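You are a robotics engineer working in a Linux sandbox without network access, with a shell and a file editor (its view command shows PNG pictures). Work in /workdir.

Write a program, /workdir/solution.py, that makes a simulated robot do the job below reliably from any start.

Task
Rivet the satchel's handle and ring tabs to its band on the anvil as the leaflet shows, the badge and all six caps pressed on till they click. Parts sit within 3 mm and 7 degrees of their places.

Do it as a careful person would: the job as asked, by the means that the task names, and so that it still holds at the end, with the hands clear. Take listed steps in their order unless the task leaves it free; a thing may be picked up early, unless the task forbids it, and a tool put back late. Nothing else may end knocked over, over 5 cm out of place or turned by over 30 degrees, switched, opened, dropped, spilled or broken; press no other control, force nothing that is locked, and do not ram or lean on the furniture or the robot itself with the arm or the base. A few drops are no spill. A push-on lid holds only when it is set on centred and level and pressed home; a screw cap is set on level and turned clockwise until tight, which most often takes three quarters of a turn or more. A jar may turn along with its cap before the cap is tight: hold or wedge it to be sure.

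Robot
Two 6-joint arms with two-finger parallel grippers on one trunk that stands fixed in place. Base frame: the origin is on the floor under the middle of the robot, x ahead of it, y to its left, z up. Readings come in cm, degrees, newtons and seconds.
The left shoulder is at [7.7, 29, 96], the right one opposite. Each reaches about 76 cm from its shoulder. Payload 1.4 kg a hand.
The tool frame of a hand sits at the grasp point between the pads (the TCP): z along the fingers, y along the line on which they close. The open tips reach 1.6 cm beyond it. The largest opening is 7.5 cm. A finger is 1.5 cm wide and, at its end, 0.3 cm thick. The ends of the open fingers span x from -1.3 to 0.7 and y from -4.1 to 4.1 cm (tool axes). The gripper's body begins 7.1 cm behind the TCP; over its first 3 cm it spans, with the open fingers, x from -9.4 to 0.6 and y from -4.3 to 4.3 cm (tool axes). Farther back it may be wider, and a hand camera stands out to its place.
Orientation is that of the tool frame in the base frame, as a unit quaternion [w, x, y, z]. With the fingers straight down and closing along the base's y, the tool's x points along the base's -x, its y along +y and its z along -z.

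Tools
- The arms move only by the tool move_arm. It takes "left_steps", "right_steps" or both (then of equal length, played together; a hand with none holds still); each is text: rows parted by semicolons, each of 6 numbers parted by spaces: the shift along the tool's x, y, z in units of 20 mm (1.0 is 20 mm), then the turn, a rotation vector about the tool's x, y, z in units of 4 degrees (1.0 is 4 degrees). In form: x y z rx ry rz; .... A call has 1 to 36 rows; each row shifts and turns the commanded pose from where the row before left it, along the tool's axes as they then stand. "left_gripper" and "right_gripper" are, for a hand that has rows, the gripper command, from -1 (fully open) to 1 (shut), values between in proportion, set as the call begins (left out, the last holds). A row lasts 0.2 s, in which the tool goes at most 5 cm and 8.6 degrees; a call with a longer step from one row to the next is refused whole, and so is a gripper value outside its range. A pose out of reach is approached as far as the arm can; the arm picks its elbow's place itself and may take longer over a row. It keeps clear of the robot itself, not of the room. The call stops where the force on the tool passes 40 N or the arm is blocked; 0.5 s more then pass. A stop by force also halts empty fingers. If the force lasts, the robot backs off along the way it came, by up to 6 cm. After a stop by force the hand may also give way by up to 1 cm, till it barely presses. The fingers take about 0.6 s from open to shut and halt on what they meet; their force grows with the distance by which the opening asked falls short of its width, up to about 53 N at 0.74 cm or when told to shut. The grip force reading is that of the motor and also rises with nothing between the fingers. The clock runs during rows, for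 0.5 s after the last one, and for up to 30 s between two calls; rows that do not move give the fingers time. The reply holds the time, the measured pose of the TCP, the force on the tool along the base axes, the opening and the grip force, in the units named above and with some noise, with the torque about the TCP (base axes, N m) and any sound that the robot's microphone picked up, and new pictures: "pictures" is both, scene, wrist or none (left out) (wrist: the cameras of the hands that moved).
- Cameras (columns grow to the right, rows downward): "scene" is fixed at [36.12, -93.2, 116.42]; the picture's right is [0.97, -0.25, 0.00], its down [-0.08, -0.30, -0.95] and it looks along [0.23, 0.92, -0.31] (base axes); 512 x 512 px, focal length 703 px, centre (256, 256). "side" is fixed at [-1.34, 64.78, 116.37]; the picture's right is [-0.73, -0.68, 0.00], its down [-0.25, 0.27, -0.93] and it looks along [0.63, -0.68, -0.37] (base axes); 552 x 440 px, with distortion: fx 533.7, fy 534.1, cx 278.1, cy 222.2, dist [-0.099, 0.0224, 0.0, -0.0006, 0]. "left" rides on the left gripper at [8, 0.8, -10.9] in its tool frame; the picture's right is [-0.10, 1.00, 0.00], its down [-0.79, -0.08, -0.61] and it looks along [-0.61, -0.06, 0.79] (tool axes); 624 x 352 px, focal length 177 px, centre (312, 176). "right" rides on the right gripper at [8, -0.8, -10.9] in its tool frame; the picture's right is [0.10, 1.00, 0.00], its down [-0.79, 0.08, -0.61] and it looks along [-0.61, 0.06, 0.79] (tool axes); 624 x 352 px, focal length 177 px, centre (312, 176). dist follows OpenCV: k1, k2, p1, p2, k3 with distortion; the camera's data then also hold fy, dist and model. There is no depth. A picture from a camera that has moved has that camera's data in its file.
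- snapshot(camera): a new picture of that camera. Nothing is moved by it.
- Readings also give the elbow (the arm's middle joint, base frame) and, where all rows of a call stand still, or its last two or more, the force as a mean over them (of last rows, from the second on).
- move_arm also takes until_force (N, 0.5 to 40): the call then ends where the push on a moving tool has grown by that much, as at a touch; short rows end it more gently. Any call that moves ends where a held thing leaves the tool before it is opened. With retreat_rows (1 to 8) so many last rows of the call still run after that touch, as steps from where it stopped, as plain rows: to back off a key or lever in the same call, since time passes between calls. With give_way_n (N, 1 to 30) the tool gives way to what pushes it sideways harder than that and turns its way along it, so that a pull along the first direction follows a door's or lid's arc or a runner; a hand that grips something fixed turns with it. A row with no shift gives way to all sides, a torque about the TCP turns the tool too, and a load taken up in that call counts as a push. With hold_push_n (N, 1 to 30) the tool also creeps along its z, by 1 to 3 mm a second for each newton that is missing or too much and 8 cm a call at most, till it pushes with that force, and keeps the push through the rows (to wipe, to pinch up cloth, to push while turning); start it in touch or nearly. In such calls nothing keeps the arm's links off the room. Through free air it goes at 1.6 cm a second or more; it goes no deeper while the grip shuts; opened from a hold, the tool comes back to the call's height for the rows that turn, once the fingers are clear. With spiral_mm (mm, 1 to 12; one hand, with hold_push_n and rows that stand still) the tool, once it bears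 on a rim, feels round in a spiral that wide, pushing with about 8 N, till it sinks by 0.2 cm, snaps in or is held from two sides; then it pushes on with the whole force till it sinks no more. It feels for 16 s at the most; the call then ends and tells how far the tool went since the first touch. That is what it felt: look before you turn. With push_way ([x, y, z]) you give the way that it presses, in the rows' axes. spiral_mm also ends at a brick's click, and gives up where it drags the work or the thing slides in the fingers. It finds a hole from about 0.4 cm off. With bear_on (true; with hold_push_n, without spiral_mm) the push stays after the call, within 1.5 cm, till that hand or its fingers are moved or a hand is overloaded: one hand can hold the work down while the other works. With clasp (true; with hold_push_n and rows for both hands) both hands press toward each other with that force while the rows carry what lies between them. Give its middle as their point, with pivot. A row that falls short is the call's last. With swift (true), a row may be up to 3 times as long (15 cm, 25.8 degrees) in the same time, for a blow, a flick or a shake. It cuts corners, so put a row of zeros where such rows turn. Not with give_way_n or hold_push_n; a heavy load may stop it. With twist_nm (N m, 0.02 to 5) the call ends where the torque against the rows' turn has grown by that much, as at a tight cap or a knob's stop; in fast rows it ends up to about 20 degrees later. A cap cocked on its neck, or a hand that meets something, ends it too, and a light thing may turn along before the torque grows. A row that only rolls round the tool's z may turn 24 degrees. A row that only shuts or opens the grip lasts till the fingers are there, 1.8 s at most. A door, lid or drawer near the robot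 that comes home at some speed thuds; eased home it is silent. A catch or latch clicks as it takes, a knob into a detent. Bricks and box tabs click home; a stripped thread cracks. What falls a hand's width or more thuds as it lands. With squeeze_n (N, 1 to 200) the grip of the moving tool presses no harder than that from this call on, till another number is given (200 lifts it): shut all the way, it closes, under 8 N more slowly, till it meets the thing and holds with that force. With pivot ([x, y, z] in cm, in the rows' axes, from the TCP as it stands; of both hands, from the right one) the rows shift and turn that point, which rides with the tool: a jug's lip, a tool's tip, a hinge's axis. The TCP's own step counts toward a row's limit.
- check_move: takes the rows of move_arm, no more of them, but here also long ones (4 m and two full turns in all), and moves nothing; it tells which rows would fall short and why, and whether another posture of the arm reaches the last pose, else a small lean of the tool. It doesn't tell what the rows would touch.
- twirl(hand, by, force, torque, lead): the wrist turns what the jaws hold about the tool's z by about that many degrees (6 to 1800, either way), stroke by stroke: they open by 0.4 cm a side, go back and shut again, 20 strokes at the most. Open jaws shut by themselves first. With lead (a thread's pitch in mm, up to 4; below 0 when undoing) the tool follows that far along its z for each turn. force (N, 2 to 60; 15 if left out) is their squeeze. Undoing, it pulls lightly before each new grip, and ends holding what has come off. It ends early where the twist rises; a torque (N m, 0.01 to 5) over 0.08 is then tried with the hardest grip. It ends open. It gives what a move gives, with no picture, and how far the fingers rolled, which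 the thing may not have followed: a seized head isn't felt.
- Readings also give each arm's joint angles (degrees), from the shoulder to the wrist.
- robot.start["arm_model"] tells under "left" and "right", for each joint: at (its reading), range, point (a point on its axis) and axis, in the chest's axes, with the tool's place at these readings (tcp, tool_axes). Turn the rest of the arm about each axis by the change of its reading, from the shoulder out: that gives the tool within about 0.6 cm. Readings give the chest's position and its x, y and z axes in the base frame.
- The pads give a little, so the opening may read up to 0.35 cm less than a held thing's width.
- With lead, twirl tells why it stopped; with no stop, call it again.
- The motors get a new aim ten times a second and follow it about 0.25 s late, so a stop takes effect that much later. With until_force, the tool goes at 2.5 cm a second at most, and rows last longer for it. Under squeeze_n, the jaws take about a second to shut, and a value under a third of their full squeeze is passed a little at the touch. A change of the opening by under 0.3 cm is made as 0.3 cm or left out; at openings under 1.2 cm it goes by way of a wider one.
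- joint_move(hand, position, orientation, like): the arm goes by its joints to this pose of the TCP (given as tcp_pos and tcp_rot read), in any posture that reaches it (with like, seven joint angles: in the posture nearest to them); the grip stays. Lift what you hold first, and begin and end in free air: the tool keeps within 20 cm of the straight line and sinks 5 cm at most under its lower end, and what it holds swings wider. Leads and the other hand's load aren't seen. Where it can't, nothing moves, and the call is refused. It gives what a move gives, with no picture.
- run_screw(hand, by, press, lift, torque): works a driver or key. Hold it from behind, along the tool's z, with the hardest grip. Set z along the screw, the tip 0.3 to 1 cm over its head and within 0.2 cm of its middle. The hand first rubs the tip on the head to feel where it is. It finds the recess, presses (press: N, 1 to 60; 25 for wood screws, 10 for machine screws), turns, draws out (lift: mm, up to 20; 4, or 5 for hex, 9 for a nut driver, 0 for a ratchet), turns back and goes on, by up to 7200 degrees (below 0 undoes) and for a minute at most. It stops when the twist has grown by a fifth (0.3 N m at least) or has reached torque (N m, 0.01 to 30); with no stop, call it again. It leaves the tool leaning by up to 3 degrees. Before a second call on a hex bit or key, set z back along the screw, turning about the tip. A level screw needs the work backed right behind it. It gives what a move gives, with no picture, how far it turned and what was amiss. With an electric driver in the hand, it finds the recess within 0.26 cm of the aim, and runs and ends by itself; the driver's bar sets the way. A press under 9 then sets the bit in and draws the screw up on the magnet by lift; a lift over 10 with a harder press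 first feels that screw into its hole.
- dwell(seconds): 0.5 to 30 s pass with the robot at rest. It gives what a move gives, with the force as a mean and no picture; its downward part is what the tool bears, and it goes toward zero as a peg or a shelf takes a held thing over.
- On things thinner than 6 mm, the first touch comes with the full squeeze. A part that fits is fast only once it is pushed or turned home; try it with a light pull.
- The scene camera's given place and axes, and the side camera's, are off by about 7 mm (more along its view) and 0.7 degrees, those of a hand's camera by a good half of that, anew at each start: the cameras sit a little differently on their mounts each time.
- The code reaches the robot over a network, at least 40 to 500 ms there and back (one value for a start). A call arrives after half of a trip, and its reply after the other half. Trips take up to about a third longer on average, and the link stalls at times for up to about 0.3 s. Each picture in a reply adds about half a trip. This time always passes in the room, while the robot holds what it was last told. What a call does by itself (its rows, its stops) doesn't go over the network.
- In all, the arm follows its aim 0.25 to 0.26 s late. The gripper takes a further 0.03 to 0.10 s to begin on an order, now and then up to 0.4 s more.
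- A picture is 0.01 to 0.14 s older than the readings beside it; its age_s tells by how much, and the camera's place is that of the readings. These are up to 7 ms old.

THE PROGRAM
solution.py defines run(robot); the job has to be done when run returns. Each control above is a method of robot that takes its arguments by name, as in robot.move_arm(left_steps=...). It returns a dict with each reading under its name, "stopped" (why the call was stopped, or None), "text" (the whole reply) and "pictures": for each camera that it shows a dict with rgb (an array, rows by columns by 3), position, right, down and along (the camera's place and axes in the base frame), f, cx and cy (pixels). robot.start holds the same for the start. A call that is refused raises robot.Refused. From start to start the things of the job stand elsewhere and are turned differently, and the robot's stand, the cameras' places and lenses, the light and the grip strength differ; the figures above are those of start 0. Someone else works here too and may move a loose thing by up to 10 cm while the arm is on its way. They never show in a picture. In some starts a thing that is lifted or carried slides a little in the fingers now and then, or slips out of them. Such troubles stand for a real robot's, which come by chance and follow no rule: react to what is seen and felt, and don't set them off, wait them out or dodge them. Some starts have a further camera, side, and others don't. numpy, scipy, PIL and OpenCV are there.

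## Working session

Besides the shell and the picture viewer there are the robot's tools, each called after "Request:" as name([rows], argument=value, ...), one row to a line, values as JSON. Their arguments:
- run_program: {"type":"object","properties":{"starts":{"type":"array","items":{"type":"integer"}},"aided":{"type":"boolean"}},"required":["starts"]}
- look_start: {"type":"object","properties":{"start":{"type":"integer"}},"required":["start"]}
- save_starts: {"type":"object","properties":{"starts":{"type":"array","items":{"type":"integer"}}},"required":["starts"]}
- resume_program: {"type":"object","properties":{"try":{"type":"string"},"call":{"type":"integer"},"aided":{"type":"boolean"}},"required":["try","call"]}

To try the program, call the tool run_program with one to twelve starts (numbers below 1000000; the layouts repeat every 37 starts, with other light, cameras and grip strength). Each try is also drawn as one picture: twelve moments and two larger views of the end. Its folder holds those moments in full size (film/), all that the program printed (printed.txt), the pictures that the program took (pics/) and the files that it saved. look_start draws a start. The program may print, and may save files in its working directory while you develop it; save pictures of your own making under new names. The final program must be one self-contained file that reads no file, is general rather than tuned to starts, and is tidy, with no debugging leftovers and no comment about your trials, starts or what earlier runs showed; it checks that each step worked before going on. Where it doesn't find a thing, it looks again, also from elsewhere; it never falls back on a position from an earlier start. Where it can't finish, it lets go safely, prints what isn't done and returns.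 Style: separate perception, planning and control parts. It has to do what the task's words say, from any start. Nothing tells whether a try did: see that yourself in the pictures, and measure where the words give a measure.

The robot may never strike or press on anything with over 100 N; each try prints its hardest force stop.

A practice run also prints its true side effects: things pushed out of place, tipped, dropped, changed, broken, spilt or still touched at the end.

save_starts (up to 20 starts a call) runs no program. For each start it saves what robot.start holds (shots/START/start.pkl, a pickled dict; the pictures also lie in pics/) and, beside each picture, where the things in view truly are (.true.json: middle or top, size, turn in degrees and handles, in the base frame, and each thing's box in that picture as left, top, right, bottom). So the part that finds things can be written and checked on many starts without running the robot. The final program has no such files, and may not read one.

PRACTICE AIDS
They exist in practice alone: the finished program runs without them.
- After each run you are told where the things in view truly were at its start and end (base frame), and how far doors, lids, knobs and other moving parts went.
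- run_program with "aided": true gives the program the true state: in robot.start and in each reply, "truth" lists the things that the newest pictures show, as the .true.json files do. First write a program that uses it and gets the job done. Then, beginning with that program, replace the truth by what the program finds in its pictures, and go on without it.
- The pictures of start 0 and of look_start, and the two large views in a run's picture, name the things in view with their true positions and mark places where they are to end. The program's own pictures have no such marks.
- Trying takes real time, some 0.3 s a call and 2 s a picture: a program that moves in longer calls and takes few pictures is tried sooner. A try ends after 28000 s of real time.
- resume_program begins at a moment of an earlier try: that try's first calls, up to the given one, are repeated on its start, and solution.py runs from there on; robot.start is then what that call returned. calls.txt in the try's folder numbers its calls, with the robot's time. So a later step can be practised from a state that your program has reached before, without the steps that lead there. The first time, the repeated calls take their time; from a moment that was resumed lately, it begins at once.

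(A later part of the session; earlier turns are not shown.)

```bash
cd /workdir; cat src/26_survey.py; cat mk.sh final.sh; ls dev; grep -n "" runs/066_start310/calls.txt | awk '$2>1455 && $2<1480'
```

```text
# How many there are of each of the larger parts, and the levels on which to look for them,
# each with the thing that can hold a part there.
ON_TABLE, ON_BLOCK, ON_RACK = (0, None), (BLOCK_TOP, BLOCK), (RACK_TOP, RACK)
LARGE_PARTS = {BAND: (1, [ON_RACK, ON_TABLE, ON_BLOCK]), STRIP: (1, [ON_RACK, ON_TABLE, ON_BLOCK]),
               HANDLE: (1, [ON_TABLE]), BADGE: (1, [(STAND_TOP, STAND), ON_TABLE, (ANVIL_TOP + 0.45, BAND)]),
               TAB: (2, [ON_TABLE, ON_BLOCK])}

# The least sum of pattern score and outline match at which a thing counts as found.
MERITS = {ANVIL: 1.0, BLOCK: 1.2, BAND: 1.3, STRIP: 1.0, HANDLE: 1.0, BADGE: 1.3, TAB: 1.0}


def find_large(plan, shape, levels, scene):
    """The thing of this shape that the plan shows best, besides the known ones; None if there is none."""
    for level, holder in levels:
        stands = [body for body in scene.fixtures + scene.placed if body.shape is holder]
        if holder in (BLOCK, BAND) and not stands:
            continue
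        known = [body for body in scene.standing(*scene.fixtures) if body.top > TABLE + level + 0.1]
        merits = {}
        for score, guess in plan.search(shape, level, 12 if shape is TAB else 3, known, stands):
            if score < 0.2 or shape is BADGE and not plan.is_ours(guess[:3, 3]):
                continue
            if shape is BADGE and holder is not STAND:
                score, body = identify_badge(guess, plan.views, scene.bodies())
                merits[body], body.certainty = MERITS[BADGE] + score - 0.45, score
            elif shape is TAB:
                match, body = identify_tab(guess, plan.views, scene.bodies())
                merits[body] = score + match
                if match > 0.75:
                    break
            else:
                body = Body(shape, guess, FLAT)
                merits[body] = score + refine(body, plan.views, scene.bodies(), (4, 3, 2), 8 + shape.radius ** 2)
        print('  cand', shape.name, level, [(b.place[:2].round(), round(float(m), 2)) for b, m in merits.items() if m > 0.8])  #D
        if merits and max(merits.values()) > MERITS[shape]:
            return max(merits, key=merits.get)
        scene.hints += [body.place for body in merits if merits[body] > MERITS[shape] - 0.12]
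    return None


def find_stand(body, views, scene):
    """Adds the rack or stand on which a part was found, if it is not known yet."""
    shape, height, sides = {BADGE: (STAND, STAND_TOP, [0]), BAND: (RACK, RACK_TOP, [-3.25, 3.25])}[body.shape]
    if body.place[2] > TABLE + 1 and all(other.shape is not shape for other in scene.fixtures):
        stands = [Body(shape, body.pose @ pose((0, side, -height)), FLAT) for side in sides]
        scene.fixtures.append(max(stands, key=lambda stand: refine(stand, views, scene.bodies(), (4, 3, 2))))


def find_missing_parts(scene, plan):
    for shape, (_, levels) in LARGE_PARTS.items():
        for _ in range(scene.missing(shape)):
            for body in filter(None, [find_large(plan, shape, levels, scene)]):
                scene.loose.append(body)
                if shape in (BADGE, BAND):
                    find_stand(body, plan.views, scene)


def find_missing_rivets(scene, plan):
    missing = scene.missing(POST) + scene.missing(CAP)
    if missing:
        known = [body for body in (*scene.standing(), *scene.ghosts) if body.shape in ROUND]
        blockers = [body for body in scene.standing() if body.shape not in ROUND]
        scene.loose += find_rivets(plan, scene.supports(), blockers, known)[:missing]


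def calibrate_on(bodies, views, blockers, reaches, marks=(), spots=()):
    """Fits the eyes' errors, the views and the bodies together."""
    eyes = list({view.eye: 0 for view in views})
    for reach in reaches:
        outlines = [trace(view, body, reach, blockers, noise=1) for view in views for body in bodies
                    if body.shape.radius > 5 or view.shows(body.place) and view.scale(body.place) > 6]
        adjust([*spots, *outlines], [*bodies, *marks], views, eyes, tolerance=reach / 3)


def read_scene(views):
    """Calibrates the eyes on the views of a first survey, and finds the larger things on the table."""
    scene = Scene()
    for eye in {view.eye: 0 for view in views}:
        fit_fingers(eye, [view for view in views if view.eye is eye])
    marks, spots = calibrate_on_spots(views)
    scene.anvil = find_large(Plan(views, pose(TABLE * Z), (), 0.25, (22, -36), (76, 42)), ANVIL, [ON_TABLE], scene)
    if scene.anvil is None:
        raise Trouble("the anvil is not to be seen")
    scene.fixtures.append(scene.anvil)
    for view in views:
        view.eye.bench = scene.bench
        view.balance()
    calibrate_on([scene.anvil], views, [], (3, 2, 1.5), marks, spots)
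    plan = Plan(views, scene.bench, [scene.anvil])
    scene.fixtures += filter(None, [find_large(plan, BLOCK, [ON_TABLE], scene)])
    find_missing_parts(scene, plan)
    calibrate_on([body for body in scene.bodies() if body.shape.radius > 5 and body.shape is not RACK],
                 views, scene.bodies(), (2, 1.5), marks, spots)
    for body in scene.loose:
        refine(body, views, scene.bodies(), (2, 1.5))
    return scene


def recalibrate(scene, views):
    """Improves the eyes' errors with everything that has been found since the first survey."""
    bodies = [body for body in scene.bodies() if body.shape not in (RACK, STAND) and tilt_of(body.pose) < 5]
    for body in bodies:
        body.expect((1, 1, 0, 0, 0, 0 if body.shape in ROUND else 4))
    calibrate_on(bodies, views, scene.bodies(), (2, 1.5))


# How far a part that was put in its place may be from there: across, up and tilted.
LEEWAY = {POST: (0.25, 0.3, 8.5), CAP: (0.25, 0.2, 14), BADGE: (0.27, 0.15, 8), TAB: (0.25, 0.3, 7),
          STRIP: (0.5, 0.55, 8), BAND: (0.4, 0.45, 6), HANDLE: (0.4, 0.45, 6)}
YAW_LEEWAY = 4.5


def measure(body, home, views, blockers):
    """Fits the pose of a part that should be at home; tells whether it is there at all."""
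    tilt = {POST: 15, CAP: 10, BADGE: 10, TAB: 5}.get(body.shape, 3)
    spread = (0.3, 0.3, 0.1 if body.shape is POST else 0.3, tilt, tilt, 0 if body.shape in ROUND else tilt)
    match = refine_from([shifted(home, height * Z) for height in (0, 0.5, 1.0)], body, views, blockers, spread, 0.6)
    body.match = match  #D
    doubtful = body.shape is BADGE or body.shape is POST and not sits_well(body, home, [0 * Z])
    return match > (0.62 if body.shape is BADGE else 0.5 if doubtful else 0.33)


def sits_well(body, home, ends):
    """Whether a part is near enough to its home, also at these ends of it."""
    across, up, tilt = LEEWAY[body.shape]
    misses = apply(body.pose, ends) - apply(home, ends)
    return (norm(misses[:, :2]).max() < across and misses[:, 2].max() < up and tilt_of(body.pose) < tilt
            and (body.shape in ROUND or abs(twist_between(home, body.pose)[5]) < YAW_LEEWAY))


def measure_level(body, home, views, blockers):
    """Fits the pose of a part that is known to have the height and tilt of its home, if it shows well."""
    body.pose = levelled(body.pose, home)
    body.expect((0.2, 0.2, 0, 0, 0, 0 if body.shape in ROUND else 2))
    if refine(body, views, blockers, (2, 1.5)) < 0.35:
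        body.pose = body.guess


def measure_swivel(body, home, views, blockers):
    """Fits the pose of a part that is fast at the origin of its home; returns how far it is turned
    from that, or infinity if it is not to be seen."""
    starts = [home @ pose(turn=yaw * Z) for yaw in (0, -10, 10, -20, 20, -32, 32, -45, 45)]
    match = refine_from(starts, body, views, blockers, (0.1, 0.1, 0.1, 2, 2, 5), 0.8)
    body.match = match  #D
    return abs(twist_between(home, body.pose)[5]) if match > 0.33 else np.inf


def gleams(post, views):
    """Whether the upper half of a standing post is gold in all the views that show it well."""
    shaft = post.place + np.outer(np.linspace(0.65, 1.25, 5), Z)
    for view in views:
        if view.shows(shaft).all() and view.scale(post.place) > 8:
            asides = np.outer(np.linspace(-0.25, 0.25, 11), unit(np.cross(post.place - view.camera[:3, 3], Z)))
            print('  gleam %.2f' % view.values("gold", view.project(shaft + asides[:, None])).mean(1).max(), end='')  #D
            if view.values("gold", view.project(shaft + asides[:, None])).mean(1).max() < 0.2:
                return False
    return True
#!/bin/sh
cd /workdir; cat src/*.py dev/harness.py dev/dbg.py "$@" > solution.py; python3 -m py_compile solution.py
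python3 dev/lint.py solution.py
#!/bin/sh
cd /workdir; cat src/*.py | grep -v '#D$' > ${1:-solution.py}; python3 -m py_compile ${1:-solution.py}; python3 dev/lint.py ${1:-solution.py}
asm.py
base.py
cal.py
closeups.py
dbg.py
dims.py
explore.py
harness.py
hop.py
kin.py
lint.py
mont.py
off.py
old_job.py
old_parts.py
rect.py
sfm.py
sub.py
sum.py
survey1.py
trunk.py
util.py
x1.py
x2.py
x3.py
x4.py
x5.py
x6.py
x7.py
x8.py
x_badge.py
xlib.py
504:504 1456.1 s move_arm
505:505 1457.3 s move_arm
506:506 1460.4 s move_arm
507:507 1463.0 s move_arm
508:508 1464.6 s move_arm
509:509 1467.1 s move_arm
510:510 1469.6 s move_arm
511:511 1470.0 s check_move
512:512 1475.2 s move_arm
513:513 1475.7 s check_move
```

```bash
cd /workdir; cat dev/harness.py dev/dbg.py; sed -n 1,110p src/10_geometry.py; find / -name "survey.pkl" -o -name "end.pkl" 2>/dev/null | head -20
```

```text
# ---- dev harness ----
import pickle as _pk, os as _os, time as _time, traceback as _tb, glob as _glob
np.set_printoptions(precision=2,suppress=True,linewidth=200)
LIMIT=2500
class Recorder:
    cut=0
    def __init__(s, robot, n0=0):
        s.r = robot; s.start = robot.start; s.Refused = robot.Refused; s.n=n0
    def __getattr__(s, name):
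        if name.startswith('__'): raise AttributeError(name)
        f = getattr(s.r, name)
        def call(**k):
            s.n+=1
            if not s.cut and (s.n==LIMIT or _time.time()-T0>5400): s.cut=1; raise RuntimeError('call limit')
            o = f(**k)
            with open('log.txt','a') as g: _b.print('##',s.n,name,{a:b for a,b in k.items() if 'steps' not in a},'\n'+o['text'],file=g)
            for l in o['text'].split('\n'):
                if l.startswith('heard'): print('    HEARD',l,'call',s.n)
            return o
        return call
def _shapes(): return {k:v for k,v in globals().items() if isinstance(v,Shape) and k.isupper()}
class _P(_pk.Pickler):
    def persistent_id(s,o):
        if isinstance(o,Shape):
            for k,v in _shapes().items():
                if v is o: return ('shape',k)
        if isinstance(o,type) and globals().get(o.__name__) is o and o.__module__==Eye.__module__: return ('class',o.__name__)
        if isinstance(o,Recorder): return ('robot',)
        if isinstance(o,np.ndarray) and o.shape[:2]==(352,624):
            if o.dtype!=np.uint8: return ('none',)
            return ('png',id(o),cv2.imencode('.png',o)[1].tobytes())
        if isinstance(o,np.ndarray) and o.size>300000: return ('none',)
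def dump(obj,f): _P(open(f,'wb')).dump(obj)
def load(f,robot=None):
    class U(_pk.Unpickler):
        def persistent_load(s,p):
            if p[0] in('shape','class'): return globals()[p[1]]
            if p[0]=='png': return cv2.imdecode(np.frombuffer(p[2],np.uint8),-1)
            return robot if p[0]=='robot' else None
    return U(open(f,'rb')).load()

def resume(robot,f):
    robot=Recorder(robot); S=load('/workdir/runs/'+f,robot); robot.n=S['n']; return robot,S
def reaching(arm,place,tilt,roll=0): return pointing(place,heading(np.asarray(place)-arm.kinematics.base),tilt)@pose(turn=roll*Z)
def tips(F,x=0.0,h=0.0): return F@pose((-x,0,-(FINGER_END-h)))
def said(a): return [l for l in a.reply['text'].split('\n') if not l.startswith(('left','right','chest','time','stops so')) or 'reach' in l]
import builtins as _b
def dprint(*a,**k):
    with open('dev.txt','a') as f: _b.print(*a,file=f,**k)

def keep(view,hands):
    VV[:]=[view]; _os.makedirs('v',exist_ok=True)
    dump(dict(v=view,sc=hands.scene,held=hands.held,truth=hands.arm.reply.get('truth')),'v/%04d.pkl'%hands.arm.robot.n)
cv2.setNumThreads(1)
print=dprint; VV=[]
T0=_time.time()
_TN={'post':'rivet post','cap':'rivet cap','strip':'stiffening strip','band':'leather band','handle':'leather handle','ring tab':'ring tab','badge':'oval badge'}
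def _truth(a,b,near):
    L=[t for t in a.reply.get('truth',[]) if t['name']==_TN[b.shape.name]]
    return min(L,key=lambda t:norm(np.array(t['centre'])-near)) if L else None
def TR(a,b):
    P=b.pose if b.holder is None else a.fingers@b.pose; t=_truth(a,b,P[:3,3])
    return t and 'T %s y%d t%d'%(t['centre'],t['yaw'],t['tilt'])
def terr(a,b,v):
    P=outer_frame(v,b); m=apply(P,b.shape.middle); t=_truth(a,b,m)
    return t and 'T-est %s t%d/%d'%(np.array(t['centre'])-m,t['tilt'],tilt_of(P))
def describe(p): return '%s %s t%d %.2f'%(p[1].shape.name,p[1].place.round(1),tilt_of(p[1].pose),p[0])
def plan_text(b,t):
    G=t.start@t.grasp.fingers; E=t.goal@t.grasp.fingers
    return '%s %s->%s %s cost %.1f tilt %.0f->%.0f az %.0f->%.0f at %s'%(b.shape.name,b.place.round(1),t.goal[:3,3].round(1),t.eye.hand,t.cost,angle_between(G[:3,2],-Z),angle_between(E[:3,2],-Z),wrap(heading(G[:3,1])-90),wrap(heading(E[:3,1])-90),t.grasp.point_in_part.round(1))
def stock(job):
    print('STOCK',*['%s(%.1f,%.1f,%.1f%s)'%(b.shape.name,*b.place,' t%d'%tilt_of(b.pose) if tilt_of(b.pose)>5 else '') for b in job.scene.loose])

def DEV_TURN(job,slot):
    if not _os.path.exists('/workdir/tmp/TURN'): return
    tab=slot.part; home=slot.home(job.scene,tab.pose)
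    try:
        measure_swivel(tab,home,job.look_at([slot]),job.scene.bodies()); print('DEVTURN before',twist_between(home,tab.pose),TR(job.hands.arm,tab))
        g=[x for x in grasps_of(TAB) if (x.width<1)==(slot.along>0)]
        t=job.hands.first_possible(job.planner.transfers(tab.pose,[home@pose(turn=16*Z)],g,job.scene.standing(tab)))
        print('PLAN devturn',plan_text(tab,t)); job.hands.swivel(tab,t)
    except Exception: print(_tb.format_exc())
"""Rivets a satchel's handle and ring tabs to its band on the anvil.

The file has four parts: geometry, perception, planning and control; the job at the end ties
them together. Lengths are in cm, angles in degrees, and poses are 4 x 4 matrices.
"""
import collections
import contextlib
import functools
import heapq
import itertools

import cv2
import numpy as np
from scipy.linalg import block_diag
from scipy.spatial import ConvexHull, KDTree
from scipy.spatial.transform import Rotation


class Trouble(Exception):
    """A step did not work, but may when it is tried again."""


# =============================================================================================
# Geometry
# =============================================================================================

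X, Y, Z = np.eye(3)


def norm(v):
    return np.linalg.norm(v, axis=-1)


def dot(a, b):
    return np.sum(a * b, -1)


def unit(v):
    return v / np.maximum(norm(v), 1e-12)[..., None]


def wrap(angle, period=360.0):
    return (angle + period / 2) % period - period / 2


def heading(v):
    return np.degrees(np.arctan2(v[1], v[0]))


def angle_between(a, b):
    return np.degrees(np.arctan2(norm(np.cross(a, b)), np.dot(a, b)))


def pose(place=(0, 0, 0), turn=(0, 0, 0)):
    """The pose with this origin and this rotation vector."""
    matrix = np.eye(4)
    matrix[:3, :3] = cv2.Rodrigues(np.radians(np.asarray(turn, float)))[0]
    matrix[:3, 3] = place
    return matrix


def frame(place, x, y, z):
    matrix = np.eye(4)
    matrix[:3] = np.column_stack([x, y, z, place])
    return matrix


def inverse(matrix):
    result = np.eye(4)
    result[:3, :3] = matrix[:3, :3].T
    result[:3, 3] = -matrix[:3, 3] @ matrix[:3, :3]
    return result


def apply(matrix, points):
    return np.asarray(points) @ matrix[:3, :3].T + matrix[:3, 3]


def turn_of(matrix):
    return Rotation.from_matrix(matrix[..., :3, :3]).as_rotvec(degrees=True)


def tilt_of(matrix):
    return angle_between(matrix[:3, 2], Z)


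def shifted(matrix, shift):
    return pose(shift) @ matrix


def nudged(matrix, twist):
    """The pose shifted by twist[:3] and turned about its own origin by twist[3:], in outer axes."""
    result = pose(turn=twist[3:]) @ matrix
    result[:3, 3] = matrix[:3, 3] + twist[:3]
    return result


def twist_between(start, end):
    """The twist that nudges start to end."""
    return np.r_[end[:3, 3] - start[:3, 3], turn_of(end @ inverse(start))]


def levelled(matrix, like):
    """The pose with the height and the tilt of another."""
    return nudged(like, twist_between(like, matrix) * [1, 1, 0, 0, 0, 1])


def pointing(place, yaw, tilt=0.0, lean=0.0):
    """A tool pose with the fingers down, tilted towards the heading yaw and leaning sideways."""
    return pose(place, yaw * Z) @ pose(turn=-lean * X) @ pose(turn=(180 - tilt) * Y)
/workdir/runs/047_start99/end.pkl
/workdir/runs/047_start99/survey.pkl
/workdir/runs/060_start159/end.pkl
/workdir/runs/060_start159/survey.pkl
/workdir/runs/042_start21/end.pkl
/workdir/runs/042_start21/survey.pkl
/workdir/runs/042_start31/end.pkl
/workdir/runs/042_start31/survey.pkl
/workdir/runs/052_start70/end.pkl
/workdir/runs/052_start70/survey.pkl
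/workdir/runs/057_start116/end.pkl
/workdir/runs/057_start116/survey.pkl
/workdir/runs/040_start8/end.pkl
/workdir/runs/040_start8/survey.pkl
/workdir/runs/042_start4/end.pkl
/workdir/runs/042_start4/survey.pkl
/workdir/runs/045_start9/end.pkl
/workdir/runs/045_start9/survey.pkl
/workdir/runs/040_start16/end.pkl
/workdir/runs/040_start16/survey.pkl
```

```bash
cd /workdir; cat src/21_shapes.py | sed -n 1,208p; sed -n 60,175p src/40_arm.py
```

```text
# A look names a channel, whether it is high (1), low (-1) or just different (0) inside an
# outline, and whether stitches run beside that.
Look = collections.namedtuple("Look", "channel sign stitched", defaults=[False])
LIGHT, DARK, GOLD, RED, ANY = Look("grey", 1), Look("grey", -1), Look("brass", 1), Look("red", 1), Look("rgb", 0)
BROWN, TAN = Look("grey", -1, True), Look("red", 1, True)


class Piece:
    """A convex piece of a shape; one with no look only hides things."""

    def __init__(self, corners, look=None, solid=True):
        self.corners, self.look = np.array(corners, float), look
        self.planes = np.unique(ConvexHull(self.corners).equations.round(6), axis=0) if solid else None

    def crossed(self, origin, points, margin):
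        """How far along each sight line (1 is at the point) it enters the piece; inf if never."""
        gap = -(self.planes[:, :3] @ origin + self.planes[:, 3] - margin)
        rate = (points - origin) @ self.planes[:, :3].T
        share = gap / np.where(abs(rate) < 1e-9, 1e-9, rate)
        enter = np.where(rate <= -1e-9, share, 0).max(1)
        return np.where(enter < np.where(rate > -1e-9, share, np.inf).min(1), enter, np.inf)


def prism(outline, *levels):
    return np.vstack([np.c_[outline, np.full(len(outline), level)] for level in levels])


def circle(radius, x=0.0, y=0.0, count=16):
    angles = np.arange(count) * 2 * np.pi / count
    return np.c_[np.cos(angles), np.sin(angles)] * radius + [x, y]


def rectangle(half_length, half_width, corner=0.0):
    signs = np.array([(1, 1), (-1, 1), (-1, -1), (1, -1)])
    centres = signs * [half_length - corner, half_width - corner]
    return np.vstack([circle(corner, *centre, count=16 if corner else 1) for centre in centres])


def turned(*profile):
    """The corners of a round piece, from (radius, height) pairs."""
    return np.vstack([prism(circle(radius), level) for radius, level in profile])


def outer_frame(view, body):
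    return view.fingers @ body.pose if body.holder is view.eye else body.pose


def hidden_from(origin, points, bodies, margin=0.0):
    """Which of the points lie behind one of these standing bodies, as seen from the origin."""
    return np.any([np.zeros(len(points), bool),
                   *(body.shape.hides(body.pose, origin, points, margin) for body in bodies)], 0)


def hidden(view, points, blockers, margin=0.0):
    """Which of the points lie behind one of the bodies."""
    result, origin = np.zeros(len(points), bool), view.camera[:3, 3]
    for blocker in blockers:
        if blocker.holder in (None, view.eye):
            result |= blocker.shape.hides(outer_frame(view, blocker), origin, points, margin)
    return result


def outline_samples(view, body, blockers=(), spacing=2.0):
    """Yields each look with the visible points of its outlines, their pixels and outward normals."""
    placed = outer_frame(view, body)
    to_camera = inverse(view.camera) @ placed
    origin = inverse(to_camera)[:3, 3]
    margin = 1.0 / view.scale(placed[:3, 3])
    blockers = [blocker for blocker in blockers if blocker is not body]
    for piece in body.shape.pieces:
        corners = np.maximum(piece.corners, (-np.inf, -np.inf, body.sunk))
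        seen = apply(to_camera, corners)
        if piece.look is None or seen[:, 2].min() < 1.5:
            continue
        order = hull(view.pixels(seen))
        corners, seen = corners[order], seen[order]
        sides = np.roll(view.pixels(seen), -1, 0) - view.pixels(seen)
        lengths = np.maximum(norm(sides), 1e-6)
        count = int(np.clip(lengths.sum() / spacing, 10, 700))
        run = (np.arange(count) + 0.5) / count * lengths.sum()
        side = np.searchsorted(np.cumsum(lengths), run)
        after = (side + 1) % len(corners)
        share = 1 - (np.cumsum(lengths)[side] - run) / lengths[side]
        share = share * seen[side, 2] / (share * seen[side, 2] + (1 - share) * seen[after, 2])
        points = corners[side] + share[:, None] * (corners[after] - corners[side])
        normals = unit(sides[side])[:, ::-1] * [1, -1]
        pixels = view.pixels(apply(to_camera, points))
        keep = np.all([sample(view.clear, pixels + step * normals, cv2.INTER_NEAREST) for step in (-2, 2)], 0)
        if piece.look == GOLD and norm(placed[:3, 3] - view.fingers[:3, 3]) < 6:
            hand = Body(gripper(round(view.opening, 1), False), view.fingers)
            beside = (pixels + step * normals for step in (-0.5, 1.8))
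            depths = apply(to_camera, points)[:, 2:] + 0.3
            keep = ~np.any([hidden(view, view.camera[:3, 3] + view.rays(spots) * depths, [hand], 0.03)
                            for spots in beside], 0)
        for other in body.shape.solids:
            if other is not piece and keep.any():
                if other.look == piece.look and piece.planes is not None:
                    keep &= np.isinf(other.crossed(origin, points, 0.5 * margin))
                else:
                    keep &= other.crossed(origin, points, -0.02) > 0.995
        if keep.any():
            nearer = points + 0.4 * unit(origin - points)
            keep &= ~hidden(view, apply(placed, nearer), blockers, min(margin, 0.12))
        if keep.any():
            yield piece.look, points[keep], pixels[keep], normals[keep]


def contrast(look, inside, outside):
    """How strongly pairs of samples of a channel show an outline with this look."""
    return np.maximum(look.sign * (inside - outside), 0) if look.sign else norm(inside - outside) / np.sqrt(3)


def trace(view, body, reach=2.0, blockers=(), noise=0.6):
    """Finds the body's outlines within about reach pixels of where its pose puts them."""
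    steps = np.arange(-np.ceil(reach + 2.5), np.ceil(reach + 2.5) + 0.1, 0.5)
    found = [(np.zeros((0, 3)), np.zeros((0, 2)), np.zeros((0, 2)), np.zeros(0))]
    for look, points, pixels, normals in outline_samples(view, body, blockers):
        spots = pixels[:, None] + steps[:, None] * normals[:, None]
        sideways = normals[:, None, ::-1] * [0.7, -0.7]
        profile = sum(view.values(look.channel, spots + k * sideways, look.stitched) for k in (-1, 0, 1)) / 3
        change = contrast(look, profile[:, :-3], profile[:, 3:])
        offsets = (steps[:-3] + steps[3:]) / 2
        peak = np.argmax(change * np.exp(-0.5 * (offsets / reach) ** 2) * (abs(offsets) <= reach + 0.5), 1)
        near = abs(offsets - offsets[peak, None]) <= 1.6
        strength = np.max(change * near, 1) + 1e-6
        weight = np.maximum(change - 0.5 * strength[:, None], 0) * near + 1e-9
        shift = weight @ offsets / weight.sum(1)
        found.append((points, normals, pixels + shift[:, None] * normals,
                      np.where(strength > 0.04, noise * np.hypot(1, 0.08 / strength), np.inf)))
    return Sighting(view, body, *map(np.concatenate, zip(*found)))


def match_of(sightings, fewest=8):
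    """The share of the outlines that was found where the body's pose puts them; less if too few points show."""
    return sum(sighting.hits().sum() for sighting in sightings) / max(sum(len(s.points) for s in sightings), fewest)


def belies(view, body, blockers, enough):
    """Whether a view should show enough points of the body's outlines, and most are not there."""
    sighting = trace(view, body, 1.5, blockers)
    print('  belies', len(sighting.points), '%.2f' % match_of([sighting]))  #D
    return len(sighting.points) > enough and match_of([sighting]) < 0.4


def least_match(sightings, body):
    """As match_of, but of the outlines that fix the body along its x or its y, whichever do worse."""
    weights = np.vstack([(sighting.linearise()[2][:, :3] @ body.pose[:3, :2]) ** 2 for sighting in sightings])
    hits = np.concatenate([sighting.hits() for sighting in sightings])
    return np.min(hits @ weights / np.maximum(weights.sum(0), 1e-9))


def edge_points(corners, spacing=0.3):
    """Points along the edges of a convex piece."""
    solid = ConvexHull(corners)
    points = [corners[solid.vertices]]
    for face, (triangle, neighbours) in enumerate(zip(solid.simplices, solid.neighbors)):
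        for opposite, other in enumerate(neighbours):
            if face < other and solid.equations[face, :3] @ solid.equations[other, :3] < 0.999:
                start, end = corners[np.delete(triangle, opposite)]
                points.append(np.linspace(start, end, int(norm(end - start) / spacing) + 2)[1:-1])
    points = np.vstack(points)
    return points[np.unique((points / (0.7 * spacing)).round(), axis=0, return_index=True)[1]]


class Shape:
    """The convex pieces of a kind of thing, in its own frame."""

    def __init__(self, name, pieces):
        self.name, self.pieces = name, pieces
        self.solids = [piece for piece in pieces if piece.planes is not None]
        self.corners = np.vstack([piece.corners for piece in pieces])
        self.outermost = self.corners[ConvexHull(self.corners).vertices]
        self.middle = (self.corners.min(0) + self.corners.max(0)) / 2
        self.radius = norm(self.corners - self.middle).max()
        self.edges = np.vstack([edge_points(piece.corners) for piece in self.solids])

    def hides(self, placed, origin, points, margin):
        """Which of the points lie behind the shape at this pose, as seen from the origin."""
        start, ends = apply(inverse(placed), origin), apply(inverse(placed), points)
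        if norm(np.cross(unit(ends - start), self.middle - start)).min() > self.radius + margin:
            return np.zeros(len(points), bool)
        return np.any([piece.crossed(start, ends, margin) < 1 for piece in self.solids], 0)

    def distance(self, points):
        """Roughly how far the nearest of the points is from the shape; below zero inside it."""
        points = points[np.all((points > self.corners.min(0) - 1.5) & (points < self.corners.max(0) + 1.5), 1)]
        return min((points @ piece.planes[:, :3].T + piece.planes[:, 3]).max(1).min(initial=1.5)
                   for piece in self.solids)


def resting(shape, turn):
    """The pose at which a shape that is turned like this has its middle over the origin and touches its level."""
    corners = apply(turn, shape.outermost)
    return shifted(turn, -np.r_[apply(turn, shape.middle)[:2], corners[:, 2].min()])


def holes(places, radius, level, look):
    return [Piece(prism(circle(radius, x), level), look, solid=False) for x in places]


def tube(path, radii, look):
    """A bent tube along a path in the x-z plane."""
    normals = unit(np.gradient(path, axis=0, edge_order=2)) @ [[0, 0, 1], [-1, 0, 0]]
    rings = [(x, 0, z) + circle(radius, count=12) @ [Y, normal]
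             for (x, z), normal, radius in zip(path, normals, radii)]
    return [Piece(np.vstack(pair), look) for pair in zip(rings, rings[1:])]
        aims = [*aims, *[aims[-1] if aims else self.aim] * rest]
        if opening is not None:
            options[self.hand + "_gripper"] = float(np.clip(1 - opening / 3.75, -1, 1))
        for first in range(0, len(aims), 36):
            if look and first + 36 >= len(aims):
                options["pictures"] = "wrist"
            start = self.aim
            options[self.hand + "_steps"] = ";".join(self.row(aim) for aim in aims[first:first + 36])
            try:
                self.note(self.robot.move_arm(**options))
            except self.robot.Refused as refusal:
                self.aim = start
                raise Trouble("a move was refused: %s" % refusal)
            if self.reply["stopped"] or "out of reach" in self.reply["text"]:
                self.aim = self.kinematics.tool(self.joints)
                if self.reply["stopped"]:  # the motors are now told just this pose
                    self.aim = inverse(self.lead) @ self.aim
                return False
        return True

    def recount(self, twist):
        """Counts the aim as lying elsewhere by this twist, so that later moves end less far by it."""
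        aim = nudged(self.aim, twist)
        self.lead, self.aim = self.lead @ self.aim @ inverse(aim), aim

    def follow(self, gain):
        """Counts the aim as being nearer to where the arm is, so that later moves make up for its lag."""
        self.recount(gain * twist_between(self.aim, self.kinematics.tool(self.joints)))

    def line(self, start, end, pace=1.0):
        """Aims that lead from start to end in a straight line; pace is in cm a row."""
        twist = twist_between(start, end)
        count = int(max(norm(twist[:3]) / pace, norm(twist[3:]) / 7.5)) + 1
        return [nudged(start, twist * (k + 1) / count) for k in range(count)]

    def raised(self, aim, floor, corners):
        """The aim lifted until these corners of the tool frame are above the floor, drawn in if
        that is out of reach, and kept off the trunk."""
        lowest = apply(self.eye.fingers(self.kinematics.joints(aim)), corners)[:, 2].min()
        aim = shifted(aim, max(floor - lowest, 0) * Z)
        inward = unit((self.kinematics.base - aim[:3, 3]) * [1, 1, 0])
        for _ in range(40):
            if self.kinematics.joints(aim)[2] < 30:
                aim = shifted(aim, 0.25 * inward)
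            elif self.kinematics.trunk_gap(aim) < 2:
                aim = shifted(aim, (0.25, 0, 0.15))
            else:
                break
        return aim

    def route(self, start, end, floor, corners):
        """Aims that lead up, across with all joints turning evenly, and down."""
        twist = twist_between(start, end)
        if norm(twist[:2]) < 1.5 and norm(twist[3:]) < 8:
            return self.line(start, end)
        first, last = self.kinematics.joints(start), self.kinematics.joints(end)
        count = int(max(norm(twist[:3]) / 3, norm(twist[3:]) / 6, abs(last - first).max() / 6)) + 2
        across = [self.raised(self.kinematics.tool(joints), floor, corners) for joints in np.linspace(first, last, count)]
        aims = self.line(start, across[0], 2.0) + across[:1]
        for aim in across[1:] + across[-1:]:
            aims += self.line(aims[-1], aim, 4.5)
        return aims + self.line(aims[-1], end, 1.5)

    def travel(self, target, floor, corners, **options):
        """Goes to the target by way of the floor; the fingers open or shut only once they are up there."""
        up = self.raised(self.aim, floor, corners)
        if abs(options.get("opening", self.opening) - self.opening) > 0.5 and up[2, 3] > self.aim[2, 3] + 1:
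            self.play(self.line(self.aim, up, 2.0), rest=0)
        if not self.play(self.route(self.aim, self.command(target), floor, corners), **options):
            print('TRAVEL', said(self))  #D
            raise (Trouble if self.reply["stopped"] else FellShort)("the %s arm was stopped on its way" % self.hand)

    def can_travel(self, targets, floor, corners):
        """Whether the robot would let the arm travel to these targets, one after the other."""
        start, rows = self.aim, []
        for target in targets:
            aims = self.route(self.aim, self.command(target), floor, corners)
            samples = np.linspace(0, len(aims) - 1, 36 // len(targets)).round().astype(int)
            rows += [self.row(aims[k]) for k in np.unique(samples)]
        self.aim = start
        text = self.robot.check_move(**{self.hand + "_steps": ";".join(rows)})["text"]
        if "short" in text: print('  refused', self.hand, text[:150])  #D
        return "short" not in text

    def reach(self, target, gain=0.0, pace=0.5, **options):
        """Goes straight to the target, making up for this share of the present lag."""
        self.follow(gain)
        return self.play(self.line(self.aim, self.command(target), pace), **options)

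    def settle(self, target, across, height=0.08, tries=8):
        """Shifts about until the fingertips are near their place at the target, or meet something;
        returns how far they are from there."""
        for attempt in range(tries + 1):
            error = apply(self.fingers, FINGER_END * Z) - apply(target, FINGER_END * Z)
            slack = 1 + 0.1 * attempt
            near = norm(error[:2]) < across * slack and abs(error[2]) < height * slack
            if near or attempt == tries or norm(self.force) > 7:
                return norm(error)
            self.reach(target, 0.5)

    def lift(self, height):
        """Goes up, and also forward if the trunk is in the way."""
        if not self.play(self.line(self.aim, shifted(self.aim, height * Z), 0.5)) and "body" in self.reply["text"]:
            self.play(self.line(self.aim, shifted(self.aim, (5, 0, height)), 0.5))

    def back_off(self):
        """Takes the fingers off what they lean on. The aim goes too high at first, as friction holds them back."""
        up = shifted(self.aim, 4 * Z)
        self.play([*self.line(self.aim, up, 0.8), *self.line(up, shifted(up, -1.5 * Z), 0.5)])

    def grip(self, opening, squeeze=200, **options):
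        """Shuts or opens the fingers and gives them time."""
        self.play([], rest=8 if opening == 0 else 4, opening=opening, squeeze_n=squeeze, **options)

    def pushing(self, target, point, force):
        """The aim at which the fingers stay at the target while they push down on a point."""
```

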